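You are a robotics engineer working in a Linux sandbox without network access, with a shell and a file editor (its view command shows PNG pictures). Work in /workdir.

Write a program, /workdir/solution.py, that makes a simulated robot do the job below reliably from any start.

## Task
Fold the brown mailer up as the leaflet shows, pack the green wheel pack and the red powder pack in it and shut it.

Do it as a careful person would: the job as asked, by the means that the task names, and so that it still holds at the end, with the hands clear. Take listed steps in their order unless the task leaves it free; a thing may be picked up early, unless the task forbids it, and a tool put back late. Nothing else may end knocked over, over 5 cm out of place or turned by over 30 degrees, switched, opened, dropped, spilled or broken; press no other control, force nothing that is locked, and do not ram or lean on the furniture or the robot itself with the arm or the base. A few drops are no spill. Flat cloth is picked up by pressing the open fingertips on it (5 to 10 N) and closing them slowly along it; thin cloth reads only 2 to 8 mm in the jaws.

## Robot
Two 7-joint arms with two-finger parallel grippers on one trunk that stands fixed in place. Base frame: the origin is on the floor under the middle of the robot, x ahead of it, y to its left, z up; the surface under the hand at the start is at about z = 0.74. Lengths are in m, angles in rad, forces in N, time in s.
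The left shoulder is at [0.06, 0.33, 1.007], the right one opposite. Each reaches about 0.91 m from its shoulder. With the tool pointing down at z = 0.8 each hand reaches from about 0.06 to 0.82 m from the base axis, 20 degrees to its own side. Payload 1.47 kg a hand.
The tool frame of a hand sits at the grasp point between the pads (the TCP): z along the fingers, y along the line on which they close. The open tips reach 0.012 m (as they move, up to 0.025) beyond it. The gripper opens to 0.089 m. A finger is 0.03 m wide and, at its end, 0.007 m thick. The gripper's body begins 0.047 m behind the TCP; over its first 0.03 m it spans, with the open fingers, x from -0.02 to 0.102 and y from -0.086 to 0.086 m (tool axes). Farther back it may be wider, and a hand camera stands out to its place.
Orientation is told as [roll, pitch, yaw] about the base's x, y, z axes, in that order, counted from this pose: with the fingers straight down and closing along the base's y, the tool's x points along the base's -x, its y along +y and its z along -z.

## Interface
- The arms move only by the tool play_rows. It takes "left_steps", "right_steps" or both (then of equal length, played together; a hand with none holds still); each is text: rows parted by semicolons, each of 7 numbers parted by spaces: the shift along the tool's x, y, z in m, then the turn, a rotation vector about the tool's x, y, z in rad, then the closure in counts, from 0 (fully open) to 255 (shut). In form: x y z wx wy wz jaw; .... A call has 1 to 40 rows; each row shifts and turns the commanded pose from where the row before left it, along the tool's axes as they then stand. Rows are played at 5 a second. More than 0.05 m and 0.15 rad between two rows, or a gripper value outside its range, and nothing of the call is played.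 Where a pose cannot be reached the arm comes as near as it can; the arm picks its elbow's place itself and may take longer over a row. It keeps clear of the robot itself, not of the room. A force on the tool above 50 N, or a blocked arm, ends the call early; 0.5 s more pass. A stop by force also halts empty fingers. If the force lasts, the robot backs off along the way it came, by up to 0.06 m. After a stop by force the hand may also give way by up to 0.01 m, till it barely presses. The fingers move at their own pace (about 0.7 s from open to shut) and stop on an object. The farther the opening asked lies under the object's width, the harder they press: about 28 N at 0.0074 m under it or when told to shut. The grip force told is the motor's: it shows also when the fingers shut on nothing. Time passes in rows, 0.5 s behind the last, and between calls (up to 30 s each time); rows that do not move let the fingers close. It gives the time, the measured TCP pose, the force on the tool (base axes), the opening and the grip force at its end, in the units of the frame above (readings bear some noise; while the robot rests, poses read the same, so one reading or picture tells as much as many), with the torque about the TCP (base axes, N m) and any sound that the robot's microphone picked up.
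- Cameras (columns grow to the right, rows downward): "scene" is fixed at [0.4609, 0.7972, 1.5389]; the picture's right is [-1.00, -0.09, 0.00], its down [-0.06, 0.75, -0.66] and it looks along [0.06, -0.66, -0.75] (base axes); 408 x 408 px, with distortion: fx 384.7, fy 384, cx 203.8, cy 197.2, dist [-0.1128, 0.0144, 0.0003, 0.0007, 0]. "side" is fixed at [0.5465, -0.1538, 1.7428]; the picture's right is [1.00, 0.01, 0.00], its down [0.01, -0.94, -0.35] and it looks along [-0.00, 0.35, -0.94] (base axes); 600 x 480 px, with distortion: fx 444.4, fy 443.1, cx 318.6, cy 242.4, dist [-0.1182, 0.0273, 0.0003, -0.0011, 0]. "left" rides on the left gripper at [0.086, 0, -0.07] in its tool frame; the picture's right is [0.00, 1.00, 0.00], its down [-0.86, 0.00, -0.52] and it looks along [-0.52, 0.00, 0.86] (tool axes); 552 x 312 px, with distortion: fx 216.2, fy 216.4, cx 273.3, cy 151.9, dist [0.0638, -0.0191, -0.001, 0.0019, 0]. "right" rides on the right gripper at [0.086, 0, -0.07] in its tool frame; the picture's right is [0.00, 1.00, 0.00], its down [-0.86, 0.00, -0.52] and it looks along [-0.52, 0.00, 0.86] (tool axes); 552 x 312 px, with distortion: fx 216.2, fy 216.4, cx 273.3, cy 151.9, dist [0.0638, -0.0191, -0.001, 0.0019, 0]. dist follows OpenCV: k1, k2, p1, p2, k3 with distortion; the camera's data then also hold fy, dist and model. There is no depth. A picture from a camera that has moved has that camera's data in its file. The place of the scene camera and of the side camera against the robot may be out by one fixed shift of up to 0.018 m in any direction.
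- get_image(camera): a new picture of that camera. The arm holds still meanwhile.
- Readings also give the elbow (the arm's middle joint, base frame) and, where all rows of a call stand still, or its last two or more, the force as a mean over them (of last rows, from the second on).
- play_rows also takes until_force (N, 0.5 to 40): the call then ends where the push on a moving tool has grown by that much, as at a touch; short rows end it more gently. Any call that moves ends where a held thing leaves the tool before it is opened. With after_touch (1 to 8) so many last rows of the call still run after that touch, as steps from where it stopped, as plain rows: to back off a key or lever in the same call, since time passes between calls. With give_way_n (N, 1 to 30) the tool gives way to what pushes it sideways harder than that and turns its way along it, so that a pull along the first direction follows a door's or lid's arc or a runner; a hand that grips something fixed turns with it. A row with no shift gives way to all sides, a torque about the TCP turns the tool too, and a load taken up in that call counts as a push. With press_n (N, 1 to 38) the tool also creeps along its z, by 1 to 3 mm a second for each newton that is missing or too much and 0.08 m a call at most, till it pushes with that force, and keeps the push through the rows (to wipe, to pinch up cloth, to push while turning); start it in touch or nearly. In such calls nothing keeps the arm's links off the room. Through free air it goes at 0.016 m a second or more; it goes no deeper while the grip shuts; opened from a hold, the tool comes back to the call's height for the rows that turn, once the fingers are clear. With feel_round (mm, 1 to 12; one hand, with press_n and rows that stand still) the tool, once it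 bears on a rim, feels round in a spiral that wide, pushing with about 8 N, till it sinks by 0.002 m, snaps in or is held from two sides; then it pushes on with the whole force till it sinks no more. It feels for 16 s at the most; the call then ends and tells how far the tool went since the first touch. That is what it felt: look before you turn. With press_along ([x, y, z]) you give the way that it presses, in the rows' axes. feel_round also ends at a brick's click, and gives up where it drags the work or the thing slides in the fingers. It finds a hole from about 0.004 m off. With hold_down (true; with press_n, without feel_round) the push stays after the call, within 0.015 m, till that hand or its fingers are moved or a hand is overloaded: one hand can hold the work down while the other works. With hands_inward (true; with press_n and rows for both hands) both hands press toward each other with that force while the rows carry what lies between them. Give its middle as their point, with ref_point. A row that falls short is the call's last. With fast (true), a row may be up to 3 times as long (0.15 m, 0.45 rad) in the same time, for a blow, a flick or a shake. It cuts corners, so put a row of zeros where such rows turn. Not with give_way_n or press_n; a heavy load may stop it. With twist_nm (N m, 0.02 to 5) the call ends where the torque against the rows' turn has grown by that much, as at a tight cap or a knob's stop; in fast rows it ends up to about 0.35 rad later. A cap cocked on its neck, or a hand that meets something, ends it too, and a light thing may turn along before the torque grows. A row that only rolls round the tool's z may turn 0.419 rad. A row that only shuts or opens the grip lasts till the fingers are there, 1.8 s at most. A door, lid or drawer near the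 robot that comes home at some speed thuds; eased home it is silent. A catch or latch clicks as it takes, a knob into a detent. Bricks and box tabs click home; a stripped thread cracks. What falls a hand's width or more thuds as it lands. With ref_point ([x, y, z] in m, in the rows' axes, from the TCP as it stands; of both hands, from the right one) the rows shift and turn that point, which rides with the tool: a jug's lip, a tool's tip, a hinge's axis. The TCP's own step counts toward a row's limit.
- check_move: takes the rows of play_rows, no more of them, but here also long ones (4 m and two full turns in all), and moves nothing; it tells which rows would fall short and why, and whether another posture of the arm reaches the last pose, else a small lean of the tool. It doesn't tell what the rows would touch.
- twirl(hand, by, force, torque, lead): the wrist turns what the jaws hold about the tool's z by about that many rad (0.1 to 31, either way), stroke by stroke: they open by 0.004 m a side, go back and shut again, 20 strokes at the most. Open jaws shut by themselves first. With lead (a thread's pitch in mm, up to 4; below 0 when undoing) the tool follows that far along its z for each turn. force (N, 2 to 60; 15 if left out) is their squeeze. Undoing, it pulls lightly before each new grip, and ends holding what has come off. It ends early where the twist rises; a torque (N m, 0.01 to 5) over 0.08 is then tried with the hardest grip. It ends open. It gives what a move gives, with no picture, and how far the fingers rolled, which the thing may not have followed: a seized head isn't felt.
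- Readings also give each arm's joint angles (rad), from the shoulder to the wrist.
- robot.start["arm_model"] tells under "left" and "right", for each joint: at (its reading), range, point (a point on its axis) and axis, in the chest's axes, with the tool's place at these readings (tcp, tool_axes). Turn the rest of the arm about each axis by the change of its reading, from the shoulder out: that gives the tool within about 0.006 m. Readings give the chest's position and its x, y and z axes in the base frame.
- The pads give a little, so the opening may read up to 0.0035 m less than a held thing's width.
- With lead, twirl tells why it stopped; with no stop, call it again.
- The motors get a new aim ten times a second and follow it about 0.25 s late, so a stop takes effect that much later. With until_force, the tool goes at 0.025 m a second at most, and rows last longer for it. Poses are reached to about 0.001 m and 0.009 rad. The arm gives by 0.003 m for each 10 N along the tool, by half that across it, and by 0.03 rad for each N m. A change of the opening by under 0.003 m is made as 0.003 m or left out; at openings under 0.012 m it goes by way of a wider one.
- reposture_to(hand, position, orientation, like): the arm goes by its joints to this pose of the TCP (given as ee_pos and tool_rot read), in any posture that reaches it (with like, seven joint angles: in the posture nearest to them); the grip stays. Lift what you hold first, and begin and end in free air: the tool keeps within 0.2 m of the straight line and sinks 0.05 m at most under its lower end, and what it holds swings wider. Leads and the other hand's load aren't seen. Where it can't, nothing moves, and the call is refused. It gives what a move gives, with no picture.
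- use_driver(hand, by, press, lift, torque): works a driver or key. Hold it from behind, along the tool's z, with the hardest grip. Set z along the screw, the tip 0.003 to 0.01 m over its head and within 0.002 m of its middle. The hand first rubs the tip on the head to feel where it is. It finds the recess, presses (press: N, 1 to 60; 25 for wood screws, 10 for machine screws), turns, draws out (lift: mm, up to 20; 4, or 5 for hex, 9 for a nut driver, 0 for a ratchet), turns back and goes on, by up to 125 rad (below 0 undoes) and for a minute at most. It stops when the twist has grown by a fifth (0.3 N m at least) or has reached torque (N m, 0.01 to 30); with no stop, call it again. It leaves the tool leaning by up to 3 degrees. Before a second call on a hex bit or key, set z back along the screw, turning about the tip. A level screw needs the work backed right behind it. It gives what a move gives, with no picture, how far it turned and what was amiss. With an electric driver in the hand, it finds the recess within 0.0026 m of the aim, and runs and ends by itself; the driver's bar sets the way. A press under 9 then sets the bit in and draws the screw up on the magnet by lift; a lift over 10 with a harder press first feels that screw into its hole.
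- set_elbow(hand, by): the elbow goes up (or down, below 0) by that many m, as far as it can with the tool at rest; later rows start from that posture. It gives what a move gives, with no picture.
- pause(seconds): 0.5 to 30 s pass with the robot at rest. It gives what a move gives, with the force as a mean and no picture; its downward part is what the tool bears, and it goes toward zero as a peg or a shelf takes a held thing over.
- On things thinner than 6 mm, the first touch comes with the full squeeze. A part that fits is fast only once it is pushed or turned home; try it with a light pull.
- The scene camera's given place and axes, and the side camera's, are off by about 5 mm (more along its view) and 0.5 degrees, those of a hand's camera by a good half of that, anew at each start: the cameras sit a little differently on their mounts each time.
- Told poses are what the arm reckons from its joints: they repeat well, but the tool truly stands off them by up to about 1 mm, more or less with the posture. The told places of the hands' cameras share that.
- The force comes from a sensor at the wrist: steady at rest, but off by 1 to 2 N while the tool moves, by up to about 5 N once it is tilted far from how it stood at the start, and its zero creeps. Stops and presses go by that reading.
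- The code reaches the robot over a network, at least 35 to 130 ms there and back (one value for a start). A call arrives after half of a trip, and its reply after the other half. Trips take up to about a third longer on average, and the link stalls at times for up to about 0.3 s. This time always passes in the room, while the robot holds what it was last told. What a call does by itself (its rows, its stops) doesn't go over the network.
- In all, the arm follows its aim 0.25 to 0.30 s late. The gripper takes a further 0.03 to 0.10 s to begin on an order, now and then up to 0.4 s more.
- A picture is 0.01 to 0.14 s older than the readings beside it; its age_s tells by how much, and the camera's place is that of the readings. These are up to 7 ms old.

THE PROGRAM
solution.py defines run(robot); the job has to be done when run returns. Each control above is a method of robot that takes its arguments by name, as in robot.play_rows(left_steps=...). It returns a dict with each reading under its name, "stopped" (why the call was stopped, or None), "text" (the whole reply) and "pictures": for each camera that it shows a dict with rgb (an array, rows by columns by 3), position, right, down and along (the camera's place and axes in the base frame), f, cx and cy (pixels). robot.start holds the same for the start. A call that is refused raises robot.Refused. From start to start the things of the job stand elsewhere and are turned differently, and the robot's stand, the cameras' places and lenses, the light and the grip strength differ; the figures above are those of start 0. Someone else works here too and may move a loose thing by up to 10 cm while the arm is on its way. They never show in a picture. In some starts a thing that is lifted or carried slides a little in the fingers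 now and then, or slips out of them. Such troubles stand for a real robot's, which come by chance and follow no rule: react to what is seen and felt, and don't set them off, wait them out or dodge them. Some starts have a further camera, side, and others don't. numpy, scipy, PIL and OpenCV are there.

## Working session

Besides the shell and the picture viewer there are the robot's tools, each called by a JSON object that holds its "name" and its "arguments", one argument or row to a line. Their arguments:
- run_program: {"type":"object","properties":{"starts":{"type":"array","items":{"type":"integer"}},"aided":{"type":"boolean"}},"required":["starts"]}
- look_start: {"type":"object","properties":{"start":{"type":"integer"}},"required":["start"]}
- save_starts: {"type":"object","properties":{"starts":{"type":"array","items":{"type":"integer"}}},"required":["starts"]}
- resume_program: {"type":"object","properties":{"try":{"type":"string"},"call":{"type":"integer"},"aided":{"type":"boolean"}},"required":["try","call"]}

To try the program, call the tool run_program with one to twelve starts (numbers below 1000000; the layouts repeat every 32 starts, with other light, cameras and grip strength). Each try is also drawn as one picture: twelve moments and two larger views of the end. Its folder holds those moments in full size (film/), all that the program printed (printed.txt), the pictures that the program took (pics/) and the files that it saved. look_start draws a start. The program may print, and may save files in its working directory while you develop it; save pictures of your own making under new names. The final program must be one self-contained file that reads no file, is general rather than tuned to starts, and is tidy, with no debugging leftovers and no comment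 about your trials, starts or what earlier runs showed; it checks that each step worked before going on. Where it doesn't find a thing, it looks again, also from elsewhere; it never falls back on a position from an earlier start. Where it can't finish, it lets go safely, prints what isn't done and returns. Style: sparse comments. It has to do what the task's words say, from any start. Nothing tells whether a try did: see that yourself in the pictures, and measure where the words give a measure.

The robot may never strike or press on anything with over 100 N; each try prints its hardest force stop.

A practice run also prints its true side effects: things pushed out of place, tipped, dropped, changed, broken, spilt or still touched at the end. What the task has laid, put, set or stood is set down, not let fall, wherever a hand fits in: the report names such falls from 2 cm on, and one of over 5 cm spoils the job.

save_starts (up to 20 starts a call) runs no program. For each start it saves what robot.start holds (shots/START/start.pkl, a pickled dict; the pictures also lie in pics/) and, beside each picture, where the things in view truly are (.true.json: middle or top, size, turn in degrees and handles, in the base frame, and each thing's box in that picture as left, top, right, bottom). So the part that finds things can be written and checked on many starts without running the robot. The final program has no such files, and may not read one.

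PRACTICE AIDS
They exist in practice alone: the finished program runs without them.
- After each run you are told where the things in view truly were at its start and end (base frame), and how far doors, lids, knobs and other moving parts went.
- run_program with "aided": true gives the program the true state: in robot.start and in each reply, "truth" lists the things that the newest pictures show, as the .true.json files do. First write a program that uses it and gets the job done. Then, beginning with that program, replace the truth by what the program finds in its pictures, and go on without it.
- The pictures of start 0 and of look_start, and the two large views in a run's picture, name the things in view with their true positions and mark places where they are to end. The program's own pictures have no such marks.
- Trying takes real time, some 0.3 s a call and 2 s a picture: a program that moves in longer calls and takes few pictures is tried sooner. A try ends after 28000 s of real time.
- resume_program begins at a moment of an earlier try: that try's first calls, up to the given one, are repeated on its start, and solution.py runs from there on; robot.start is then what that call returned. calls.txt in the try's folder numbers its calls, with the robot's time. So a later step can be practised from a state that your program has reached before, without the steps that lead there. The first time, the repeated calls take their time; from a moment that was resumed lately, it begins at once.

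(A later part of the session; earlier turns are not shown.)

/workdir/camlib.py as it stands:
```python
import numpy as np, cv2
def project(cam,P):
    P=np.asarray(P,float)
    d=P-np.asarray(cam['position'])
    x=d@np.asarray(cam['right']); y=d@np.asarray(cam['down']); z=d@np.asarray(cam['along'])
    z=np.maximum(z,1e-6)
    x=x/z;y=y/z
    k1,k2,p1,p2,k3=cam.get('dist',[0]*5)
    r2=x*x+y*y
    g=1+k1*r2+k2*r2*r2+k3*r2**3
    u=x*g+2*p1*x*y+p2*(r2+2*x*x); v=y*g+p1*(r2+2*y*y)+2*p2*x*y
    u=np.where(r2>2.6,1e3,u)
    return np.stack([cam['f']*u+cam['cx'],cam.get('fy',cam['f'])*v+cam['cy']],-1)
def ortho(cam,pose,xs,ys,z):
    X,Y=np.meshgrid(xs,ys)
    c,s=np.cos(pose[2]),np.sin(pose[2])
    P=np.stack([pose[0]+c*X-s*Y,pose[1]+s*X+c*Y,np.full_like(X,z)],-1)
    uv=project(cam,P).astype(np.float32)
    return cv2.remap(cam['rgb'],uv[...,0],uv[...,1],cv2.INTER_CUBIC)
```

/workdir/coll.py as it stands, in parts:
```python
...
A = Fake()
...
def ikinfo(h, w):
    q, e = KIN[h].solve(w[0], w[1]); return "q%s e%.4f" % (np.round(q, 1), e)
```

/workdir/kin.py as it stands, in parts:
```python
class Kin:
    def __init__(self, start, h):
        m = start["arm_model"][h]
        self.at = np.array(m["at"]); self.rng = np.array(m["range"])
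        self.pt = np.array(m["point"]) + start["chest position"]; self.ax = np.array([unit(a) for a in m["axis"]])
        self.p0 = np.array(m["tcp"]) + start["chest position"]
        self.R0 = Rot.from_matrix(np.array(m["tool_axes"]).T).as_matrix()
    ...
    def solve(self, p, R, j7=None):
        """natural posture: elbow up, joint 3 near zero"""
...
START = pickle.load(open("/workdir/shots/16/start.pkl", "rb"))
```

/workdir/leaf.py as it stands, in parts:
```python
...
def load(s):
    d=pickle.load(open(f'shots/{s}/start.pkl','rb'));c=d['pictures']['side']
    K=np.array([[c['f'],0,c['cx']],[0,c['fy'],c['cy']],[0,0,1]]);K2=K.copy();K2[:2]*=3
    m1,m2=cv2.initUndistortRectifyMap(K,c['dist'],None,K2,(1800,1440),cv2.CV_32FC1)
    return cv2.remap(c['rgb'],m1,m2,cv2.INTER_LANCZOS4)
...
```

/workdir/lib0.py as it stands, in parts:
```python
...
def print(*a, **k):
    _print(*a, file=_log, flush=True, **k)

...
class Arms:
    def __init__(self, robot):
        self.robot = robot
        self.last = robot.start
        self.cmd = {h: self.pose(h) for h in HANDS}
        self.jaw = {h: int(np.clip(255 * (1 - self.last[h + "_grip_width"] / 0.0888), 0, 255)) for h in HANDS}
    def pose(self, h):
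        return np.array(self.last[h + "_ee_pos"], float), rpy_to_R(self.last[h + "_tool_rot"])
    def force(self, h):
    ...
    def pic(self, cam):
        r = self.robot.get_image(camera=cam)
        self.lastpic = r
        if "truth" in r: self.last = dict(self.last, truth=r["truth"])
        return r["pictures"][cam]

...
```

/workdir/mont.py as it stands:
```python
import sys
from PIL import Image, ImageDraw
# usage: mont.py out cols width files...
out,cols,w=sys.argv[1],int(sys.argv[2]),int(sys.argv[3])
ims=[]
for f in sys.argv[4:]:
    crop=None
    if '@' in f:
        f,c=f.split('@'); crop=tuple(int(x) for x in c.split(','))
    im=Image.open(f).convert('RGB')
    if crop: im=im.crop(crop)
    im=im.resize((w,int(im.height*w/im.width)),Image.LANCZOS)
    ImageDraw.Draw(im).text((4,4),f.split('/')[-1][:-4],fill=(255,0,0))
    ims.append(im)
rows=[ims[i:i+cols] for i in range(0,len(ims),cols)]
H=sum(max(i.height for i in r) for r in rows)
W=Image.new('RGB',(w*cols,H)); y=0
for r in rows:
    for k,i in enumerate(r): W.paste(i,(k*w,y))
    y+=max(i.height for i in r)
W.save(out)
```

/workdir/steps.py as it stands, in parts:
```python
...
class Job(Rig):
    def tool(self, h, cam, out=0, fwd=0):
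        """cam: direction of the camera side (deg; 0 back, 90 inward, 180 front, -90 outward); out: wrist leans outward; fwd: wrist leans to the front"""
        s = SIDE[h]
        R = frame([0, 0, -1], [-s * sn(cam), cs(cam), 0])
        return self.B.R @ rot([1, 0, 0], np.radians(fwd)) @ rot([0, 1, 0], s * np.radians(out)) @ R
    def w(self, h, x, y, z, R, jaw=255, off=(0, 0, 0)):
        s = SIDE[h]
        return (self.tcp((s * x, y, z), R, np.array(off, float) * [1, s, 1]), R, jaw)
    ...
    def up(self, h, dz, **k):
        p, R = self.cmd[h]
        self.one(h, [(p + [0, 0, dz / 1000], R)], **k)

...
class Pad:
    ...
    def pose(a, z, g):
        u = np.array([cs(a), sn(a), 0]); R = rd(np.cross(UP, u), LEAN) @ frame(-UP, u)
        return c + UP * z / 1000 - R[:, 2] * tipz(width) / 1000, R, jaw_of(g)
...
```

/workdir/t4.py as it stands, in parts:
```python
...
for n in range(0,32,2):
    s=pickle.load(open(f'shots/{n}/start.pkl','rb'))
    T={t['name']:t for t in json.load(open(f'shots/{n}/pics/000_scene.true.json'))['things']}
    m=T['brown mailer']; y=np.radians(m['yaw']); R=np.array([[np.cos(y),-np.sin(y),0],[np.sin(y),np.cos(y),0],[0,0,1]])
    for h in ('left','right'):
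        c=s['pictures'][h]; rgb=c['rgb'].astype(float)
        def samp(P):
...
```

```bash
mkdir -p /workdir/src && cd /workdir/src && cat > a_base.py <<'EOF'
"""Folds a roll-end tuck-top mailer from its flat blank, packs two packs in it and shuts it.

Lengths are in mm and angles in degrees. The mailer's own frame lies under the middle of
its floor, with x toward the right side wall, y toward the lid and z up.
"""
from collections import defaultdict, namedtuple

import cv2
import numpy as np
from scipy.spatial.transform import Rotation

HANDS = ("left", "right")
SIDE = {"left": -1, "right": 1}
OTHER = {"left": "right", "right": "left"}
TABLE = 740.0
OPEN = 88.8
X, Y, UP = np.eye(3)

Pose = namedtuple("Pose", "p R gap")
ramp = np.interp


class Trouble(Exception):
    """A step did not work."""


def sn(a):
    return np.sin(np.radians(a))


def cs(a):
    return np.cos(np.radians(a))


def wrap(a):
    return (a + 180) % 360 - 180


def norm(v):
    return float(np.linalg.norm(v))


def vec(*values):
    return np.array(values, float)


def rot(axis, a):
    return cv2.Rodrigues(np.asarray(axis, float) * np.radians(a))[0]


def rotvec(R):
    return Rotation.from_matrix(R).as_rotvec()


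def facing(direction):
    """Tool axes with the fingers down and the camera toward a level direction."""
    x = np.asarray(direction, float) / norm(direction)
    return np.column_stack([x, np.cross(-UP, x), -UP])


def shifted(pose, by):
    return pose._replace(p=pose.p + by)


def reach(gap):
    """How far the fingertips stand beyond the TCP at this opening."""
    return np.sqrt(55 ** 2 - (gap / 2 - 9.3) ** 2) - 30


class Place:
    """A frame that lies on the table."""

    def __init__(self, x, y, yaw):
        self.o, self.yaw, self.R = vec(x, y, TABLE), yaw, rot(UP, yaw)

    def p(self, *point):
        return self.o + self.R @ vec(*point)

    def v(self, *direction):
        return self.R @ vec(*direction)

    def local(self, point):
        return (point - self.o) @ self.R

    def toward(self, goal, share):
        """The place that far along the way to goal, turning about the middle of the blank."""
        yaw = self.yaw + share * wrap(goal.yaw - self.yaw)
        o = self.p(0, 60, 0) * (1 - share) + goal.p(0, 60, 0) * share - rot(UP, yaw) @ (0, 60, 0)
        return Place(o[0], o[1], yaw)
EOF
cat > c_model.py <<'EOF'


# ---------------------------------------------------------------- the mailer

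Panel = namedtuple("Panel", "parent crease axis corners rim tangents")


def panel(parent, crease, axis, outline):
    outline = np.array(outline, float)
    rim, tangents = [], []
    for a, b in zip(outline, np.roll(outline, -1, 0)):
        n = max(1, round(norm(b - a) / 6))
        rim += [a + (b - a) * (i + .5) / n for i in range(n)]
        tangents += [(*(b - a) / norm(b - a), 0)] * n

    def faces(points):
        return np.array([(x, y, z) for z in (-1.5, 1.5) for x, y in points])

    return Panel(parent, vec(*crease, 0), vec(*axis, 0), faces(outline), faces(rim), np.array(tangents * 2))


def blank():
    """The panels as they lie flat, each after the one that it hangs on."""
    def whole(half):
        return half + [(-x, y) for x, y in half[::-1]]

    corner = [(45.5 + 22 * cs(a), 257 + 22 * sn(a)) for a in (0, 22, 45, 68, 90)]
    panels = {"floor": panel(None, (0, 0), (1, 0), whole([(83.3, -54), (83.3, 54)])),
              "front": panel("floor", (0, -54), (-1, 0), whole([(81, -54), (81, -116.7)])),
              "back": panel("floor", (0, 54), (1, 0), whole([(81, 54), (81, 117)])),
              "lid": panel("back", (0, 117), (1, 0), whole([(72.5, 117), (72.5, 222)])),
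              "tuck": panel("lid", (0, 222), (1, 0), whole([(67.5, 222)] + corner))}
    ear = [(80, 58), (128, 58), (131.5, 61), (131.5, 98), (106, 112), (80, 114)]
    sides = {"front ear": ("front", [(x, -y) for x, y in ear]),
             "back ear": ("back", ear),
             "wing": ("lid", [(72, 120), (86, 125), (100, 135), (113, 149), (125, 165), (125, 195), (72, 214)]),
             "outer": ("floor", [(83.3, -55), (146.3, -55), (146.3, 55), (83.3, 55)]),
             "top": ("outer", [(146.3, -52), (153, -52), (153, 52), (146.3, 52)]),
             "inner": ("top", [(153, -52), (215.3, -49), (215.3, 49), (153, 52)])}
    for hand, s in SIDE.items():
        for name, (parent, outline) in sides.items():
            parent = (hand, parent) if parent in sides else parent
            panels[hand, name] = panel(parent, (s * outline[0][0], 0), (0, -s), [(s * x, y) for x, y in outline])
    return panels


PANELS = blank()


def panel_frames(state):
    """Where each panel's flat coordinates lie in the base frame; state holds the place and the folds."""
    frames = {None: (rot(UP, state["yaw"]), vec(state["x"], state["y"], TABLE + 1.5))}
    for name, part in PANELS.items():
        R, t = frames[part.parent]
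        fold = rot(part.axis, state[name])
        frames[name] = R @ fold, t + R @ (part.crease - fold @ part.crease)
    return [(part, *frames[name]) for name, part in PANELS.items()]


def rim_points(state, along=0):
    return np.vstack([(part.rim + along * part.tangents) @ R.T + t for part, R, t in panel_frames(state)])


def solids(state):
    return [part.corners @ R.T + t for part, R, t in panel_frames(state)]


def cuboid(x, y, z):
    return np.array([(a, b, c) for a in x for b in y for c in z], float)
EOF
cat > d_vision.py <<'EOF'


# ---------------------------------------------------------------- seeing

CARD_TINT = 0.39        # log(red / blue) of the card against the table


def arm_solids(pose, elbow):
    """Convex pieces that cover a hand and its forearm."""
    tip, half = reach(pose.gap), pose.gap / 2
    parts = [cuboid((-40, 75), (-50, 50), (-150, -68)) * (-1, 1, 1), cuboid((-22, 22), (-45, 45), (-70, -45))]
    for s in (-1, 1):
        parts.append(cuboid((-16, 16), (s * half, s * (half + 11)), (tip + 1, tip - 36)))
        parts.append(np.vstack([cuboid((-20, 20), (s * half, s * (half + 18)), (tip - 36,)),
                                cuboid((-20, 20), (s * 10, s * (half + 36)), (tip - 58, -70))]))
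    parts += [cuboid((-55, 55), (-55, 55), (z, z - 60)) for z in (-150, -210, -270)]
    parts.append(cuboid((37, 106), (-23, 23), (-150, -53)))
    parts = [points @ pose.R.T + pose.p for points in parts]
    return parts + [c + cuboid(*[(-60, 60)] * 3) for c in np.linspace(pose.p - 300 * pose.R[:, 2], elbow, 6)]


class View:
    """A picture of a hand's camera, sorted into card, not card and unknown."""

    def __init__(self, picture, hand, hidden, table_colour=None):
        self.hand = hand
        self.p = np.array(picture["position"]) * 1000
        self.R = np.column_stack([picture[axis] for axis in ("right", "down", "along")])
        self.f, self.c = vec(picture["f"], picture.get("fy", picture["f"])), vec(picture["cx"], picture["cy"])
        self.shape = picture["rgb"].shape[:2]
        K = np.array([[self.f[0], 0, self.c[0]], [0, self.f[1], self.c[1]], [0, 0, 1]])
        rgb = cv2.undistort(np.float32(picture["rgb"]), K, np.array(picture.get("dist", np.zeros(5))))
        rgb = cv2.GaussianBlur(rgb, (0, 0), 0.6) + 1
        self.free = self.draw([s for s in hidden if self.depth(s).min() > 20], defaultdict(float)) == 0
        self.free = cv2.erode(np.uint8(self.free & (rgb.max(2) > 12)), np.ones((7, 7)), borderValue=0) > 0

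        rows, columns = np.indices(self.shape)
        self.ground = self.on_plane(np.dstack([columns, rows]), TABLE, defaultdict(float))
        x, y = self.ground[..., 0], self.ground[..., 1]
        self.over_table = (x > 405) & (x < 780) & (abs(y) < 530)
        colour = np.log(rgb[..., :2] / rgb[..., 1:])
        self.table_colour = self.plain_colour(colour, rgb) if table_colour is None else table_colour
        red, yellow = np.moveaxis(colour - self.table_colour, 2, 0)
        self.hue = 0.6 * red - 0.4 * yellow
        self.card = np.float32(np.clip((red + yellow) / CARD_TINT, 0, 1))
        self.known = self.free & (abs(self.hue) < 0.09) & (rgb.max(2) > 35)
        self.evidence = np.where(self.card > 0.6, self.over_table, -1. * (self.card < 0.4)) * self.known

    def plain_colour(self, colour, rgb):
        """The table's colour: the commonest one that is not the card's."""
        sample = colour[self.free & self.over_table & (rgb.max(2) > 50)]
        tint = sample.sum(1)
        table = tint < np.percentile(tint, 25) + CARD_TINT / 3
        return np.median(sample[table], 0)

    def axes(self, state):
        error = vec(*(state[self.hand, i] for i in range(6)))
        return self.p + self.R @ error[:3], self.R @ rot(error[3:], 1)

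    def depth(self, points):
        return (points - self.p) @ self.R[:, 2]

    def project(self, points, state):
        p, R = self.axes(state)
        q = (points - p) @ R
        return q[..., :2] / np.maximum(q[..., 2:], 15) * self.f + self.c

    def on_plane(self, pixels, z, state):
        p, R = self.axes(state)
        rays = ((pixels - self.c) / self.f) @ R[:, :2].T + R[:, 2]
        return p + rays * (z - p[2]) / np.minimum(rays[..., 2:], -1e-3)

    def draw(self, pieces, state, scale=1):
        mask = np.zeros((self.shape[0] * scale, self.shape[1] * scale), np.uint8)
        for points in pieces:
            pixels = (self.project(points, state) + .5) * scale - .5
            cv2.fillConvexPoly(mask, cv2.convexHull(np.int32(np.round(pixels * 8))), 1, shift=3)
        return mask

    def lookup(self, image, pixels, scale=1):
        u, v = np.moveaxis(np.int32((pixels + .5) * scale + 1), -1, 0)
        return np.pad(image, 1)[np.clip(v, 0, image.shape[0] + 1), np.clip(u, 0, image.shape[1] + 1)]

    def edges(self, state, span):
        """The rim points on the model's outline, their normals, and how far off the card's edge is seen."""
        pixels = self.project(rim_points(state), state)
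        normals = (self.project(rim_points(state, 1), state) - pixels) @ [[0, 1], [-1, 0]]
        normals /= np.linalg.norm(normals, axis=1, keepdims=True) + 1e-9
        mask = self.draw(solids(state), state, 3)
        normals[self.lookup(mask, pixels + 0.7 * normals, 3) > 0] *= -1
        inside = [self.lookup(mask, pixels + d * normals, 3) > 0 for d in (-2.5, -1, 0.7, 2, 3.5)]
        chosen = np.flatnonzero(inside[0] & inside[1] & ~np.any(inside[2:], 0) & self.lookup(self.known, pixels))
        if not len(chosen):
            return chosen, normals[chosen], np.zeros(0)
        steps = np.arange(-span - 3, span + 3.1, .5)
        lines = np.float32(pixels[chosen, None] + steps[:, None] * normals[chosen, None])
        card = cv2.remap(self.card, lines, None, cv2.INTER_LINEAR)
        card = np.lib.stride_tricks.sliding_window_view(np.where(self.lookup(self.known, lines), card, np.nan), 13, 1)
        offsets = steps[6:-6] + (card.sum(2) - 6.5) / 2
        drop = card[..., :3].mean(2) - card[..., -3:].mean(2)
        fits = (drop > 0.6) & (abs(offsets - steps[6:-6]) < 0.45)
        nearest = np.where(fits, abs(offsets), np.inf).argmin(1)
        rows = np.arange(len(chosen))
        return chosen, normals[chosen], np.where(fits[rows, nearest], offsets[rows, nearest], np.nan)


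def fit(views, state, spreads, spans=(16, 10, 6, 4, 3, 3)):
    """Moves the values named in spreads until the model's outline lies on the card's edges."""
    keys, prior, state = list(spreads), state, state.copy()
    stiffness = np.diag([spreads[k] ** -2. for k in keys])
    for span in spans:
        trials = [defaultdict(float, {**state, k: state[k] + 0.1}) for k in keys]
        here, moved = rim_points(state), [rim_points(trial) for trial in trials]
        rows, gaps = [], []
        for view in views:
            chosen, normals, offsets = view.edges(state, span)
            seen = np.isfinite(offsets)
            chosen, base = chosen[seen], view.project(here[chosen[seen]], state)
            rows.append(np.column_stack([((view.project(points[chosen], trial) - base) * normals[seen]).sum(1) / 0.1
                                         for points, trial in zip(moved, trials)]))
            gaps.append(offsets[seen])
        J, gaps = np.vstack(rows), np.concatenate(gaps)
        pull = stiffness @ [prior[k] - state[k] for k in keys]
        step = np.zeros(len(keys))
        for _ in range(5):
            weighted = J.T / (1 + ((gaps - J @ step) / (span / 4)) ** 2) ** 2 / 2
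            step = np.linalg.solve(weighted @ J + stiffness, weighted @ gaps + pull)
        for k, change in zip(keys, step):
            state[k] += change
    return state


def agreement(views, state):
    """The share of the model's outline that lies on an edge, and how many points of it do."""
    offsets = np.concatenate([view.edges(state, 3)[2] for view in views])
    good = int((abs(offsets) < 1.5).sum())
    return good / max(1, len(offsets)), good


def coverage(views, state):
    return sum(view.evidence[view.draw(solids(state), state) > 0].sum() for view in views)


def scan(views, state, name, angles):
    """The fold that covers most card and least table; of equals, the one nearest to that expected."""
    return max(angles, key=lambda a: coverage(views, defaultdict(float, {**state, name: a})) - abs(a - state[name]))


def search(views, state, centre, radius, turn):
    """Places round centre at which the model falls on card, best first."""
    level = defaultdict(float, {**state, "x": 0, "y": 0, "yaw": 0})
    points = np.vstack([(s - s.mean(0)) * k + s.mean(0) for s in solids(level) for k in (.85, .4)])[::2]
    rng = np.random.default_rng(0)
    places = centre + rng.uniform(-1, 1, (12000, 3)) * (radius, radius, turn)
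    for spread in (12, 6, 3, 0):
        x, y, c, s = places[:, :1], places[:, 1:2], cs(places[:, 2:]), sn(places[:, 2:])
        world = np.dstack([x + c * points[:, 0] - s * points[:, 1], y + s * points[:, 0] + c * points[:, 1],
                           np.broadcast_to(points[:, 2], (len(places), len(points)))])
        score = sum(view.lookup(view.evidence, view.project(world, state)).sum(1) for view in views)
        best = []
        for place in places[np.argsort(-score)[:1500]]:
            if len(best) < 8 and all(norm((place - b) * (1, 1, 2)) > 40 for b in best):
                best.append(place)
        places = np.repeat(best, 150, 0) + rng.normal(0, 1, (150 * len(best), 3)) * (spread, spread, spread / 2)
    return [defaultdict(float, {**state, "x": x, "y": y, "yaw": wrap(yaw)}) for x, y, yaw in best[:3]]
EOF
cd /workdir && cat > vt.py <<'EOF'
import pickle, json, sys, time
for f in ('a_base','c_model','d_vision'): exec(open(f'/workdir/src/{f}.py').read())
np.set_printoptions(precision=2,suppress=True,linewidth=200)
R0=np.diag([-1.,1,-1])
def hidden(r):
    out=[]
    for h in HANDS:
        out+=arm_solids(Pose(np.array(r[h+'_ee_pos'])*1000,Rotation.from_euler('xyz',r[h+'_tool_rot']).as_matrix()@R0,r[h+'_grip_width']*1000),np.array(r[h+'_elbow'])*1000)
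    return out
def overlay(v,st,pic,S=2):
    K=np.array([[v.f[0],0,v.c[0]],[0,v.f[1],v.c[1]],[0,0,1]])
    im=cv2.undistort(pic['rgb'],K,np.array(pic['dist'])).copy()
    im[~v.known]=im[~v.known]//2+np.uint8([0,0,90])
    im=cv2.resize(im,None,fx=S,fy=S,interpolation=cv2.INTER_CUBIC)
    ch,n,off=v.edges(st,3); px=v.project(rim_points(st),st)[ch]
    for p,o in zip(px,off):
        cv2.circle(im,tuple(np.int32((p+.5)*S*8-4)),10,(0,255,0) if abs(o)<1 else (255,255,0) if abs(o)<4 else (255,0,0),-1,cv2.LINE_AA,3)
    return im[...,::-1]
if __name__=='__main__':
  for n in map(int,sys.argv[1:]):
    s=pickle.load(open(f'shots/{n}/start.pkl','rb'))
    m={t['name']:t for t in json.load(open(f'shots/{n}/pics/000_scene.true.json'))['things']}['brown mailer']
    t0=time.time()
    V=[View(s['pictures'][h],h,hidden(s)) for h in HANDS]; t1=time.time()
    C=search(V,defaultdict(float),vec(550,50,0),250,180); t2=time.time()
    F=[fit(V,c,dict(x=30,y=30,yaw=15)) for c in C]; t3=time.time()
    st=max(F,key=lambda f:coverage(V,f))
    print(n,'err',vec(st['x']-m['centre'][0]*1000,st['y']-m['centre'][1]*1000,wrap(st['yaw']-m['yaw'])),[np.round(agreement([v],st),2) for v in V],'t %.1f %.1f %.1f'%(t1-t0,t2-t1,t3-t2))
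    cv2.imwrite(f'v/o{n}.png',np.hstack([overlay(v,st,s['pictures'][v.hand]) for v in V]))
EOF
python3 vt.py $(seq 0 31)
```

```text
0 err [ 0.14  0.65 -0.53] [array([  0.47, 152.  ]), array([  0.85, 212.  ])] t 0.1 0.4 0.1
1 err [-2.38 -0.95 -0.32] [array([ 0.51, 99.  ]), array([  0.67, 213.  ])] t 0.1 0.3 0.1
2 err [-0.72 -0.13 -0.26] [array([  0.4, 132. ]), array([  0.75, 205.  ])] t 0.1 0.2 0.1
3 err [-3.79 -0.92 -0.38] [array([  0.95, 284.  ]), array([  0.85, 303.  ])] t 0.1 0.2 0.1
4 err [-1.55 -0.69 -0.24] [array([  0.58, 125.  ]), array([  0.93, 302.  ])] t 0.1 0.2 0.1
5 err [ 2.38 -1.24 -0.35] [array([  0.87, 240.  ]), array([  0.7, 203. ])] t 0.1 0.3 0.1
6 err [-2.19 -2.84  0.19] [array([  0.42, 122.  ]), array([  0.86, 318.  ])] t 0.1 0.3 0.1
7 err [2.02 3.5  0.25] [array([  0.48, 144.  ]), array([  0.85, 300.  ])] t 0.1 0.3 0.1
8 err [-5.4  -6.25  0.3 ] [array([  0.86, 255.  ]), array([  0.39, 125.  ])] t 0.1 0.3 0.1
9 err [-2.04 -4.11 -0.19] [array([  0.78, 248.  ]), array([  0.51, 155.  ])] t 0.1 0.3 0.1
10 err [-3.2  -5.66 -0.96] [array([  0.89, 335.  ]), array([ 0.17, 57.  ])] t 0.1 0.2 0.1
11 err [-3.75 -4.   -0.24] [array([ 0.77, 94.  ]), array([  0.65, 157.  ])] t 0.1 0.2 0.1
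12 err [ 3.49 -5.8   0.05] [array([  0.94, 287.  ]), array([ 0.1, 32. ])] t 0.1 0.2 0.1
13 err [-5.14 -0.51 -0.08] [array([  0.42, 146.  ]), array([  0.7, 195. ])] t 0.1 0.2 0.1
14 err [ 6.26 -1.25 -0.58] [array([ 0.29, 77.  ]), array([  0.88, 250.  ])] t 0.1 0.3 0.1
15 err [ 2.   -2.88  0.04] [array([ 0.37, 76.  ]), array([  0.77, 115.  ])] t 0.1 0.2 0.1
16 err [-2.09 -2.77 -0.11] [array([  0.87, 301.  ]), array([  0.68, 235.  ])] t 0.1 0.2 0.1
17 err [ 2.91 -2.73  0.1 ] [array([  0.77, 128.  ]), array([  0.6, 125. ])] t 0.1 0.2 0.1
18 err [-2.75 -5.5  -0.54] [array([  0.71, 142.  ]), array([ 0.5, 50. ])] t 0.1 0.3 0.1
19 err [-3.11 -2.47 -0.31] [array([  0.8, 158. ]), array([  0.66, 194.  ])] t 0.1 0.2 0.1
20 err [-0.52 -2.99  0.21] [array([  0.89, 182.  ]), array([  0.45, 153.  ])] t 0.1 0.3 0.1
21 err [4.49 0.51 0.1 ] [array([  0.44, 121.  ]), array([  0.89, 266.  ])] t 0.1 0.2 0.1
22 err [ 6.53 -2.13  1.  ] [array([ 0.17, 43.  ]), array([  0.76, 251.  ])] t 0.1 0.2 0.1
23 err [-2.94 -2.51 -0.4 ] [array([  0.9, 331. ]), array([  0.52, 143.  ])] t 0.1 0.3 0.1
24 err [ -2.73 -10.16  -0.74] [array([  0.91, 320.  ]), array([  0.32, 101.  ])] t 0.1 0.3 0.1
25 err [ 0.76  4.08 -0.46] [array([  0.54, 130.  ]), array([  0.78, 261.  ])] t 0.1 0.2 0.1
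26 err [-3.22 -4.09  0.21] [array([  0.52, 168.  ]), array([  0.69, 184.  ])] t 0.1 0.3 0.1
27 err [1.42 0.28 0.51] [array([  0.59, 219.  ]), array([  0.56, 135.  ])] t 0.1 0.3 0.1
28 err [-1.73  2.83  0.11] [array([ 0.38, 91.  ]), array([  0.89, 302.  ])] t 0.1 0.3 0.1
29 err [ 1.67  0.66 -0.29] [array([  0.68, 220.  ]), array([  0.82, 232.  ])] t 0.1 0.2 0.1
30 err [1.45 2.22 1.23] [array([  0.58, 185.  ]), array([  0.64, 158.  ])] t 0.1 0.2 0.1
31 err [ 0.75 -3.15  0.64] [array([  0.52, 178.  ]), array([  0.66, 220.  ])] t 0.1 0.3 0.1
```

```bash
cd /workdir && python3 mont.py v/m.png 1 1900 v/o3.png v/o11.png v/o18.png
```

```text
(no output)
```

View /workdir/v/m.png

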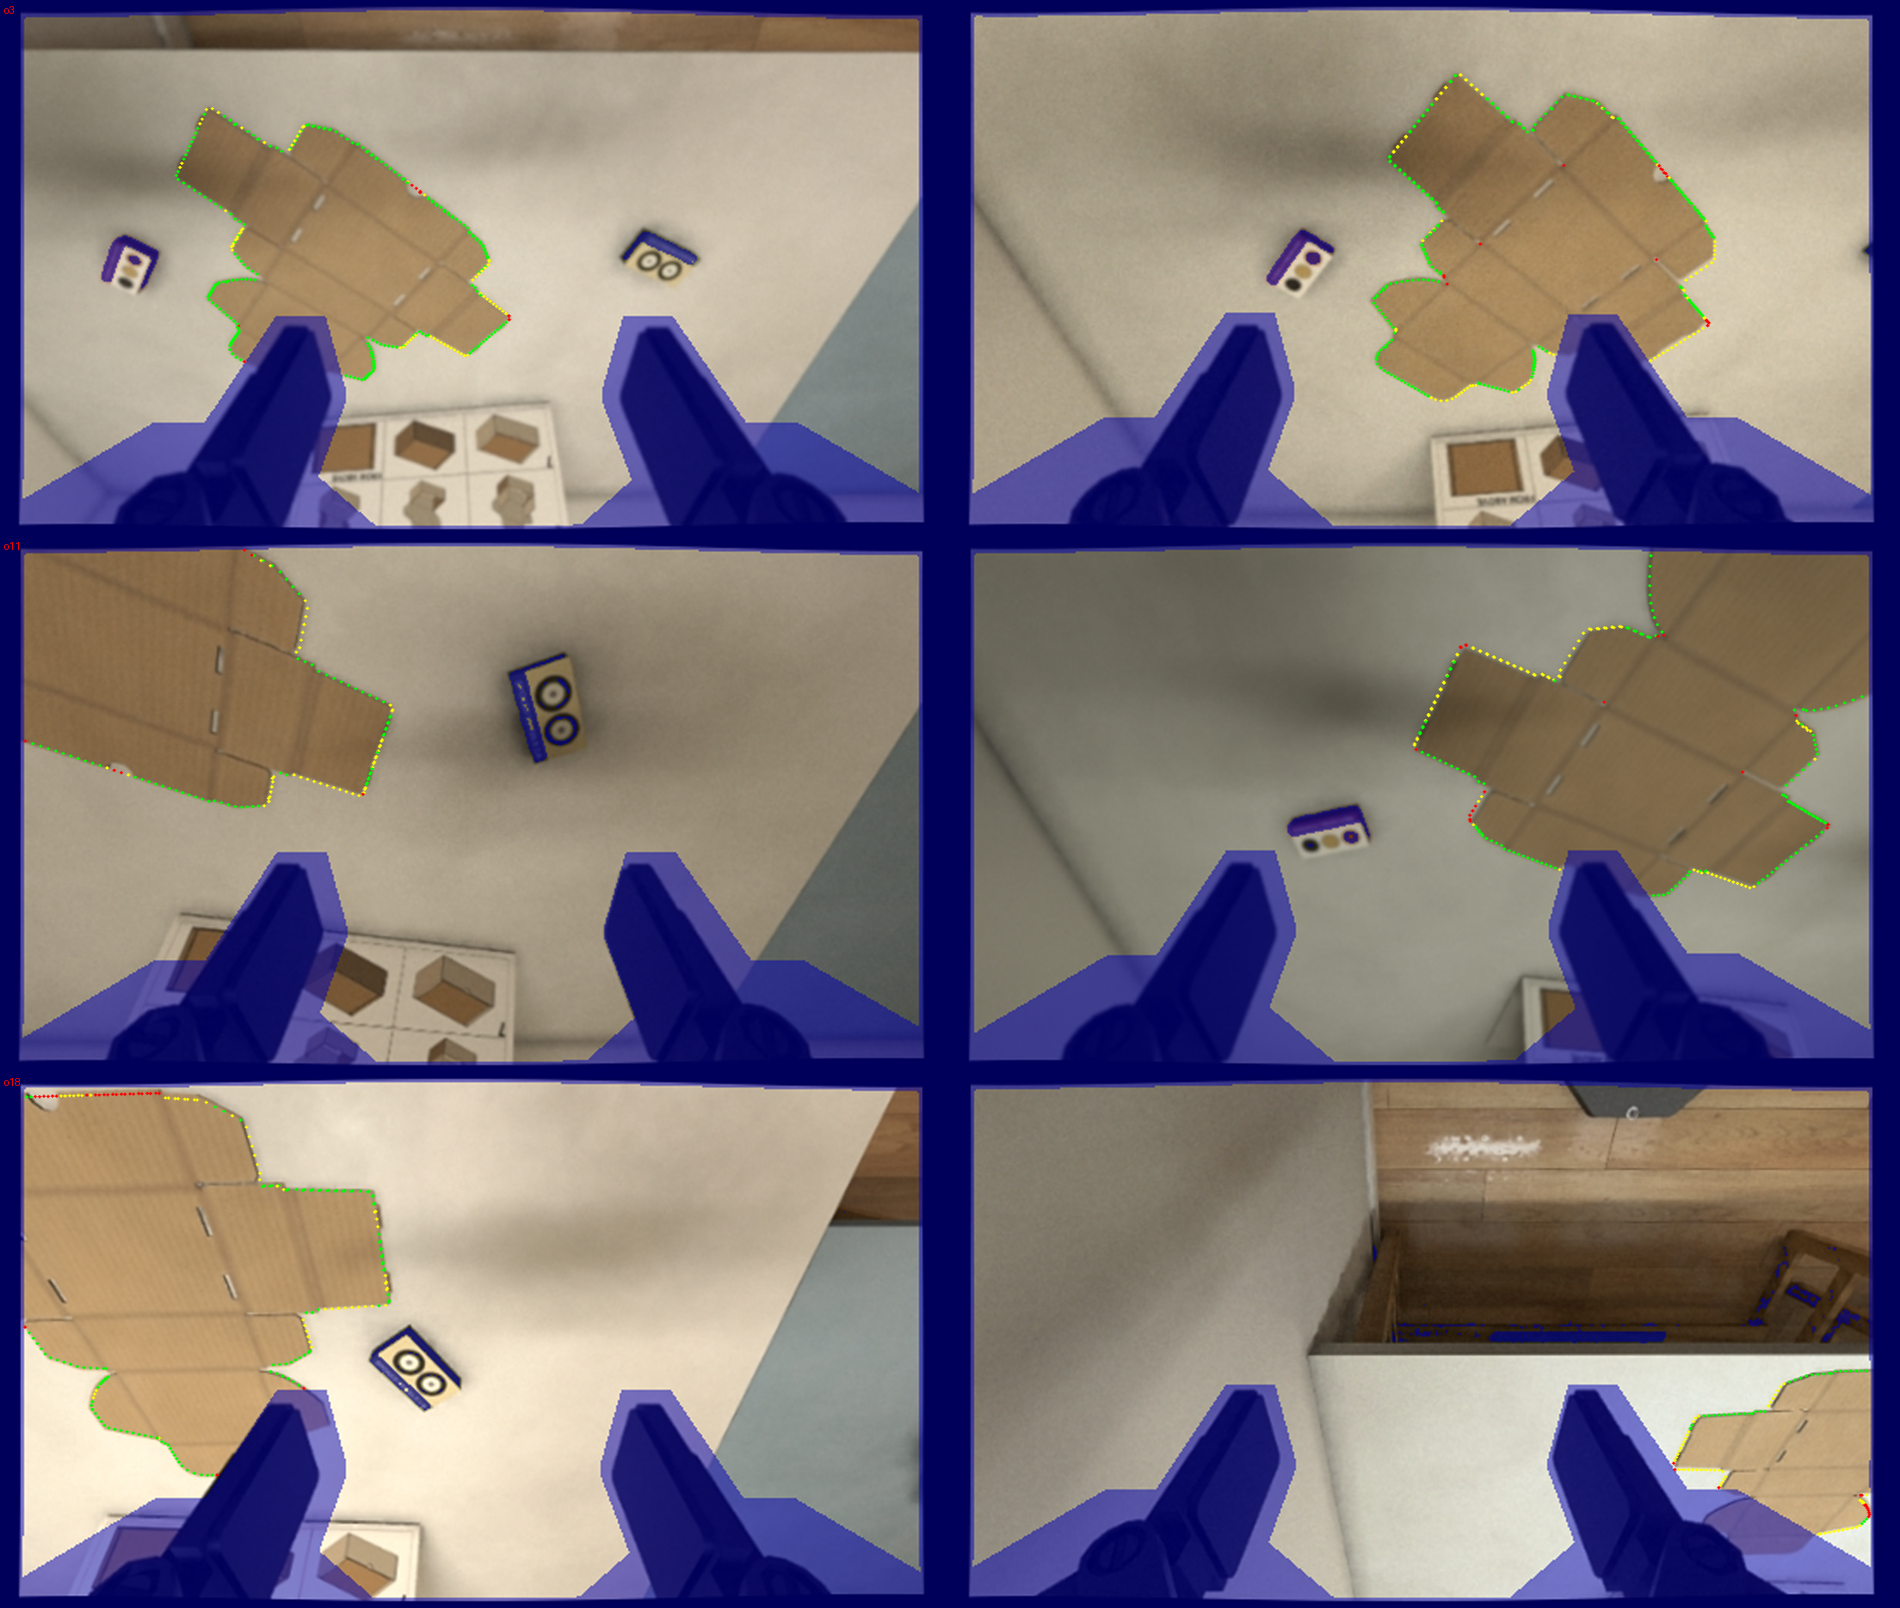

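```bash
cd /workdir
cat > t5.py <<'EOF'
exec(open('coll.py').read())
for h in HANDS:
    for x,z in ((130,190),(260,170)):
        for cam in (180,-135,-90,-45,0):
            print(h,x,cam,ikinfo(h,A.w(h,x,-20,z,A.tool(h,cam,4))))
import pickle
print(START['arm_model']['left']['range'])
for n in range(32):
    s=pickle.load(open(f'shots/{n}/start.pkl','rb'))
    import json
    T={t['name']:t for t in json.load(open(f'shots/{n}/pics/000_scene.true.json'))['things']}
    print(n,np.round(s['left_ee_pos'],2),np.round(s['right_ee_pos'],2),s['left_joint angles'][6],s['right_joint angles'][6],'|',*[(T[k]['centre'][:2],int(T[k]['yaw'])) for k in ('brown mailer','green wheel pack','red powder pack')])
EOF
python3 t5.py | sed 's/\.0\([],)]\)/\1/g' | cut -c1-170
```

```text
left 130 180 q[ 0.4 -0.1  0.   2.2  0.1  1.  -2.7] e0.0000
left 130 -135 q[ 0.4 -0.1 -0.   2.2  0.1  1.   2.8] e0.0000
left 130 -90 q[ 0.4 -0.1 -0.   2.2  0.1  1.   2. ] e0.0000
left 130 -45 q[ 0.4 -0.1  0.   2.2  0.1  1.   1.2] e0.0000
left 130 0 q[ 0.4 -0.1 -0.   2.2  0.1  1.   0.4] e0.0000
left 260 180 q[ 0.1 -0.2 -0.   2.3  0.1  1.  -3.1] e0.0000
left 260 -135 q[ 0.1 -0.2 -0.   2.3  0.1  1.   2.4] e0.0000
left 260 -90 q[ 0.1 -0.2 -0.   2.3  0.1  1.   1.7] e0.0000
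left 260 -45 q[ 0.1 -0.2 -0.   2.3  0.1  1.   0.9] e0.0000
left 260 0 q[ 0.1 -0.2 -0.   2.3  0.1  1.   0.1] e0.0000
right 130 180 q[ 0.4 -0.1  0.   2.2  0.1  1.  -2.7] e0.0000
right 130 -135 q[ 0.4 -0.1 -0.   2.2  0.1  1.   2.7] e0.0000
right 130 -90 q[ 0.4 -0.1 -0.   2.2  0.1  1.   2. ] e0.0000
right 130 -45 q[ 0.4 -0.1  0.   2.2  0.1  1.   1.2] e0.0000
right 130 0 q[ 0.4 -0.1 -0.   2.2  0.1  1.   0.4] e0.0000
right 260 180 q[ 0.1 -0.2 -0.   2.3  0.1  1.  -3.1] e0.0000
right 260 -135 q[ 0.1 -0.2 -0.   2.3  0.1  1.   2.4] e0.0000
right 260 -90 q[ 0.1 -0.2 -0.   2.3  0.1  1.   1.7] e0.0000
right 260 -45 q[ 0.1 -0.2 -0.   2.3  0.1  1.   0.9] e0.0000
right 260 0 q[ 0.1 -0.2 -0.   2.3  0.1  1.   0.1] e0.0000
[[-3.05433, 3.05433], [-2.02458, 2.05949], [-3.05433, 3.05433], [-0.05236, 3.15905], [-3.05433, 3.05433], [-1.65806, 3.10669], [-3.05433, 3.05433]]
0 [0.45 0.39 0.99] [ 0.39 -0.04  1.07] 2.782 -2.433 | ([0.514, 0.22], -53) ([0.508, 0.493], 175) ([0.479, -0.151], -91)
1 [0.57 0.24 0.99] [ 0.44 -0.15  1.03] -2.567 -2.47 | ([0.631, 0.02], 40) ([0.588, 0.316], 48) ([0.618, -0.249], -30)
2 [0.41 0.21 1.06] [ 0.45 -0.11  0.99] -2.714 -2.628 | ([0.525, 0.081], 49) ([0.592, 0.399], -137) ([0.566, -0.211], -56)
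3 [0.41 0.21 1.08] [ 0.45 -0.1   1.03] -2.538 -2.608 | ([0.572, 0.066], -130) ([0.57, 0.439], -115) ([0.584, -0.229], -38)
4 [0.48 0.24 0.98] [ 0.37 -0.13  1.08] -2.527 -2.421 | ([0.547, 0.012], -104) ([0.6, 0.312], -20) ([0.57, -0.27], 171)
5 [0.47 0.25 1.02] [ 0.47 -0.23  1.01] -2.541 -2.475 | ([0.629, 0.005], 137) ([0.632, 0.312], 158) ([0.62, -0.305], -106)
6 [0.43 0.17 1.07] [ 0.42 -0.19  1.02] -2.677 -2.426 | ([0.505, -0.071], -129) ([0.544, 0.305], 30) ([0.5, -0.364], -144)
7 [0.41 0.34 1.06] [ 0.45 -0.1   1.05] 2.705 -2.606 | ([0.523, 0.143], -103) ([0.584, 0.455], -153) ([0.623, -0.223], 89)
8 [0.43 0.18 1.03] [ 0.49 -0.21  0.99] -2.684 -2.728 | ([0.533, 0.006], -105) ([0.6, 0.354], -176) ([0.637, -0.262], 147)
9 [0.41 0.21 1.06] [ 0.48 -0.11  1.03] -2.712 -2.665 | ([0.479, 0.038], -122) ([0.566, 0.377], 78) ([0.556, -0.257], 56)
10 [0.44 0.15 1.04] [ 0.43 -0.18  1.06] -2.658 -2.428 | ([0.477, 0.003], -64) ([0.59, 0.267], -136) ([0.553, -0.345], 46)
11 [0.62 0.23 0.99] [ 0.5  -0.26  0.99] -2.761 -2.763 | ([0.594, -0.046], 66) ([0.636, 0.304], 19) ([0.639, -0.349], -76)
12 [0.38 0.09 1.06] [ 0.39 -0.26  1.08] -2.449 -2.426 | ([0.592, -0.053], 175) ([0.582, 0.219], -75) ([0.578, -0.408], 90)
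13 [0.39 0.24 1.05] [ 0.44 -0.14  1.05] -2.761 -2.477 | ([0.532, 0.063], -59) ([0.536, 0.419], -93) ([0.588, -0.227], -167)
14 [0.4  0.29 1.04] [ 0.46 -0.08  1.01] -2.416 -2.587 | ([0.606, 0.133], -151) ([0.618, 0.434], -39) ([0.619, -0.227], -14)
15 [0.5  0.11 0.98] [ 0.24 -0.56  1.05] -2.66 2.211 | ([0.612, -0.108], -115) ([0.643, 0.252], 28) ([0.58, -0.428], 66)
16 [0.46 0.2  1.  ] [ 0.42 -0.19  1.07] -2.555 -2.433 | ([0.496, 0.01], -77) ([0.481, 0.347], 61) ([0.504, -0.293], -54)
17 [0.32 0.64 1.08] [ 0.49 -0.19  0.98] 2.236 -2.833 | ([0.545, 0.072], -84) ([0.649, 0.382], 95) ([0.618, -0.227], -120)
18 [0.56 0.34 0.98] [ 0.29 -0.52  1.02] -2.557 2.382 | ([0.581, 0.054], -88) ([0.692, 0.29], 37) ([0.63, -0.276], -20)
19 [0.31 0.64 1.08] [ 0.38 -0.08  1.08] 2.251 -2.464 | ([0.535, 0.072], -60) ([0.649, 0.416], 85) ([0.589, -0.23], -132)
20 [0.46 0.3  0.99] [ 0.44 -0.13  1.02] -2.63 -2.602 | ([0.499, 0.034], -101) ([0.536, 0.452], -69) ([0.541, -0.193], -101)
21 [0.43 0.32 1.01] [ 0.45 -0.12  1.05] -2.602 -2.621 | ([0.587, 0.112], -99) ([0.621, 0.408], 48) ([0.626, -0.313], -95)
22 [0.47 0.28 1.  ] [ 0.44 -0.15  1.03] -2.391 -2.471 | ([0.564, 0.103], -123) ([0.579, 0.419], -11) ([0.555, -0.249], -167)
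23 [0.42 0.19 1.07] [ 0.43 -0.17  1.05] -2.704 -2.449 | ([0.557, 0.006], -54) ([0.58, 0.461], -100) ([0.545, -0.245], 73)
24 [0.38 0.26 1.07] [ 0.38 -0.07  1.06] -2.335 -2.466 | ([0.572, 0.174], 158) ([0.594, 0.44], 101) ([0.534, -0.215], 82)
25 [0.43 0.17 1.  ] [ 0.42 -0.2   1.06] -2.672 -2.424 | ([0.547, -0.02], -143) ([0.638, 0.235], -166) ([0.585, -0.353], 137)
26 [0.44 0.31 1.04] [ 0.38 -0.08  1.08] -2.468 -2.461 | ([0.573, 0.153], -66) ([0.605, 0.449], -123) ([0.643, -0.176], -131)
27 [0.39 0.25 1.08] [ 0.45 -0.12  1.01] -2.763 -2.63 | ([0.512, 0.114], -74) ([0.531, 0.382], 80) ([0.541, -0.198], 153)
28 [0.51 0.34 1.03] [ 0.44 -0.15  1.07] -2.639 -2.449 | ([0.57, 0.095], -135) ([0.53, 0.38], -175) ([0.57, -0.218], 43)
29 [0.44 0.25 1.04] [ 0.45 -0.12  1.04] -2.592 -2.615 | ([0.564, 0.039], -65) ([0.551, 0.345], -154) ([0.538, -0.259], -57)
30 [0.43 0.18 1.  ] [ 0.44 -0.15  0.99] -2.683 -2.47 | ([0.536, 0.056], -76) ([0.553, 0.337], 19) ([0.559, -0.287], 112)
31 [0.38 0.1  1.08] [ 0.39 -0.25  1.08] -2.485 -2.426 | ([0.56, -0.093], -3) ([0.633, 0.271], 178) ([0.583, -0.343], 45)
```

```bash
cd /workdir && cat > t6.py <<'EOF'
import json, numpy as np, cv2, pickle
from camlib import *
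ims=[]
def add(c,t):
    L,W,H=t['size']
    xs=np.arange(-60,60,.33)/1000; ys=np.arange(45,-45,-.33)/1000
    im=ortho(c,(*t['centre'][:2],np.radians(t['yaw'])),xs,ys,.74+H).copy()
    cv2.rectangle(im,(int((60-L*500)*3),int((45-W*500)*3)),(int((60+L*500)*3),int((45+W*500)*3)),(0,0,255),1)
    ims.append(im)
T=lambda n:{t['name']:t for t in json.load(open(f'shots/{n}/pics/000_scene.true.json'))['things']}
for f,name in (('227_right','red powder pack'),('252_left','green wheel pack')):
    c=json.load(open(f'runs/046_start4/pics/{f}.json')); c['rgb']=cv2.imread(f'runs/046_start4/pics/{f}.png')[...,::-1].copy(); add(c,T(4)[name])
for n in (0,11,18): add(pickle.load(open(f'shots/{n}/start.pkl','rb'))['pictures']['left'],T(n)['green wheel pack'])
for n in (11,17,1): add(pickle.load(open(f'shots/{n}/start.pkl','rb'))['pictures']['right'],T(n)['red powder pack'])
cv2.imwrite('v/m.png',np.vstack([np.hstack(ims[:4]),np.hstack(ims[4:])])[...,::-1])
EOF
python3 t6.py
```

```text
(no output)
```

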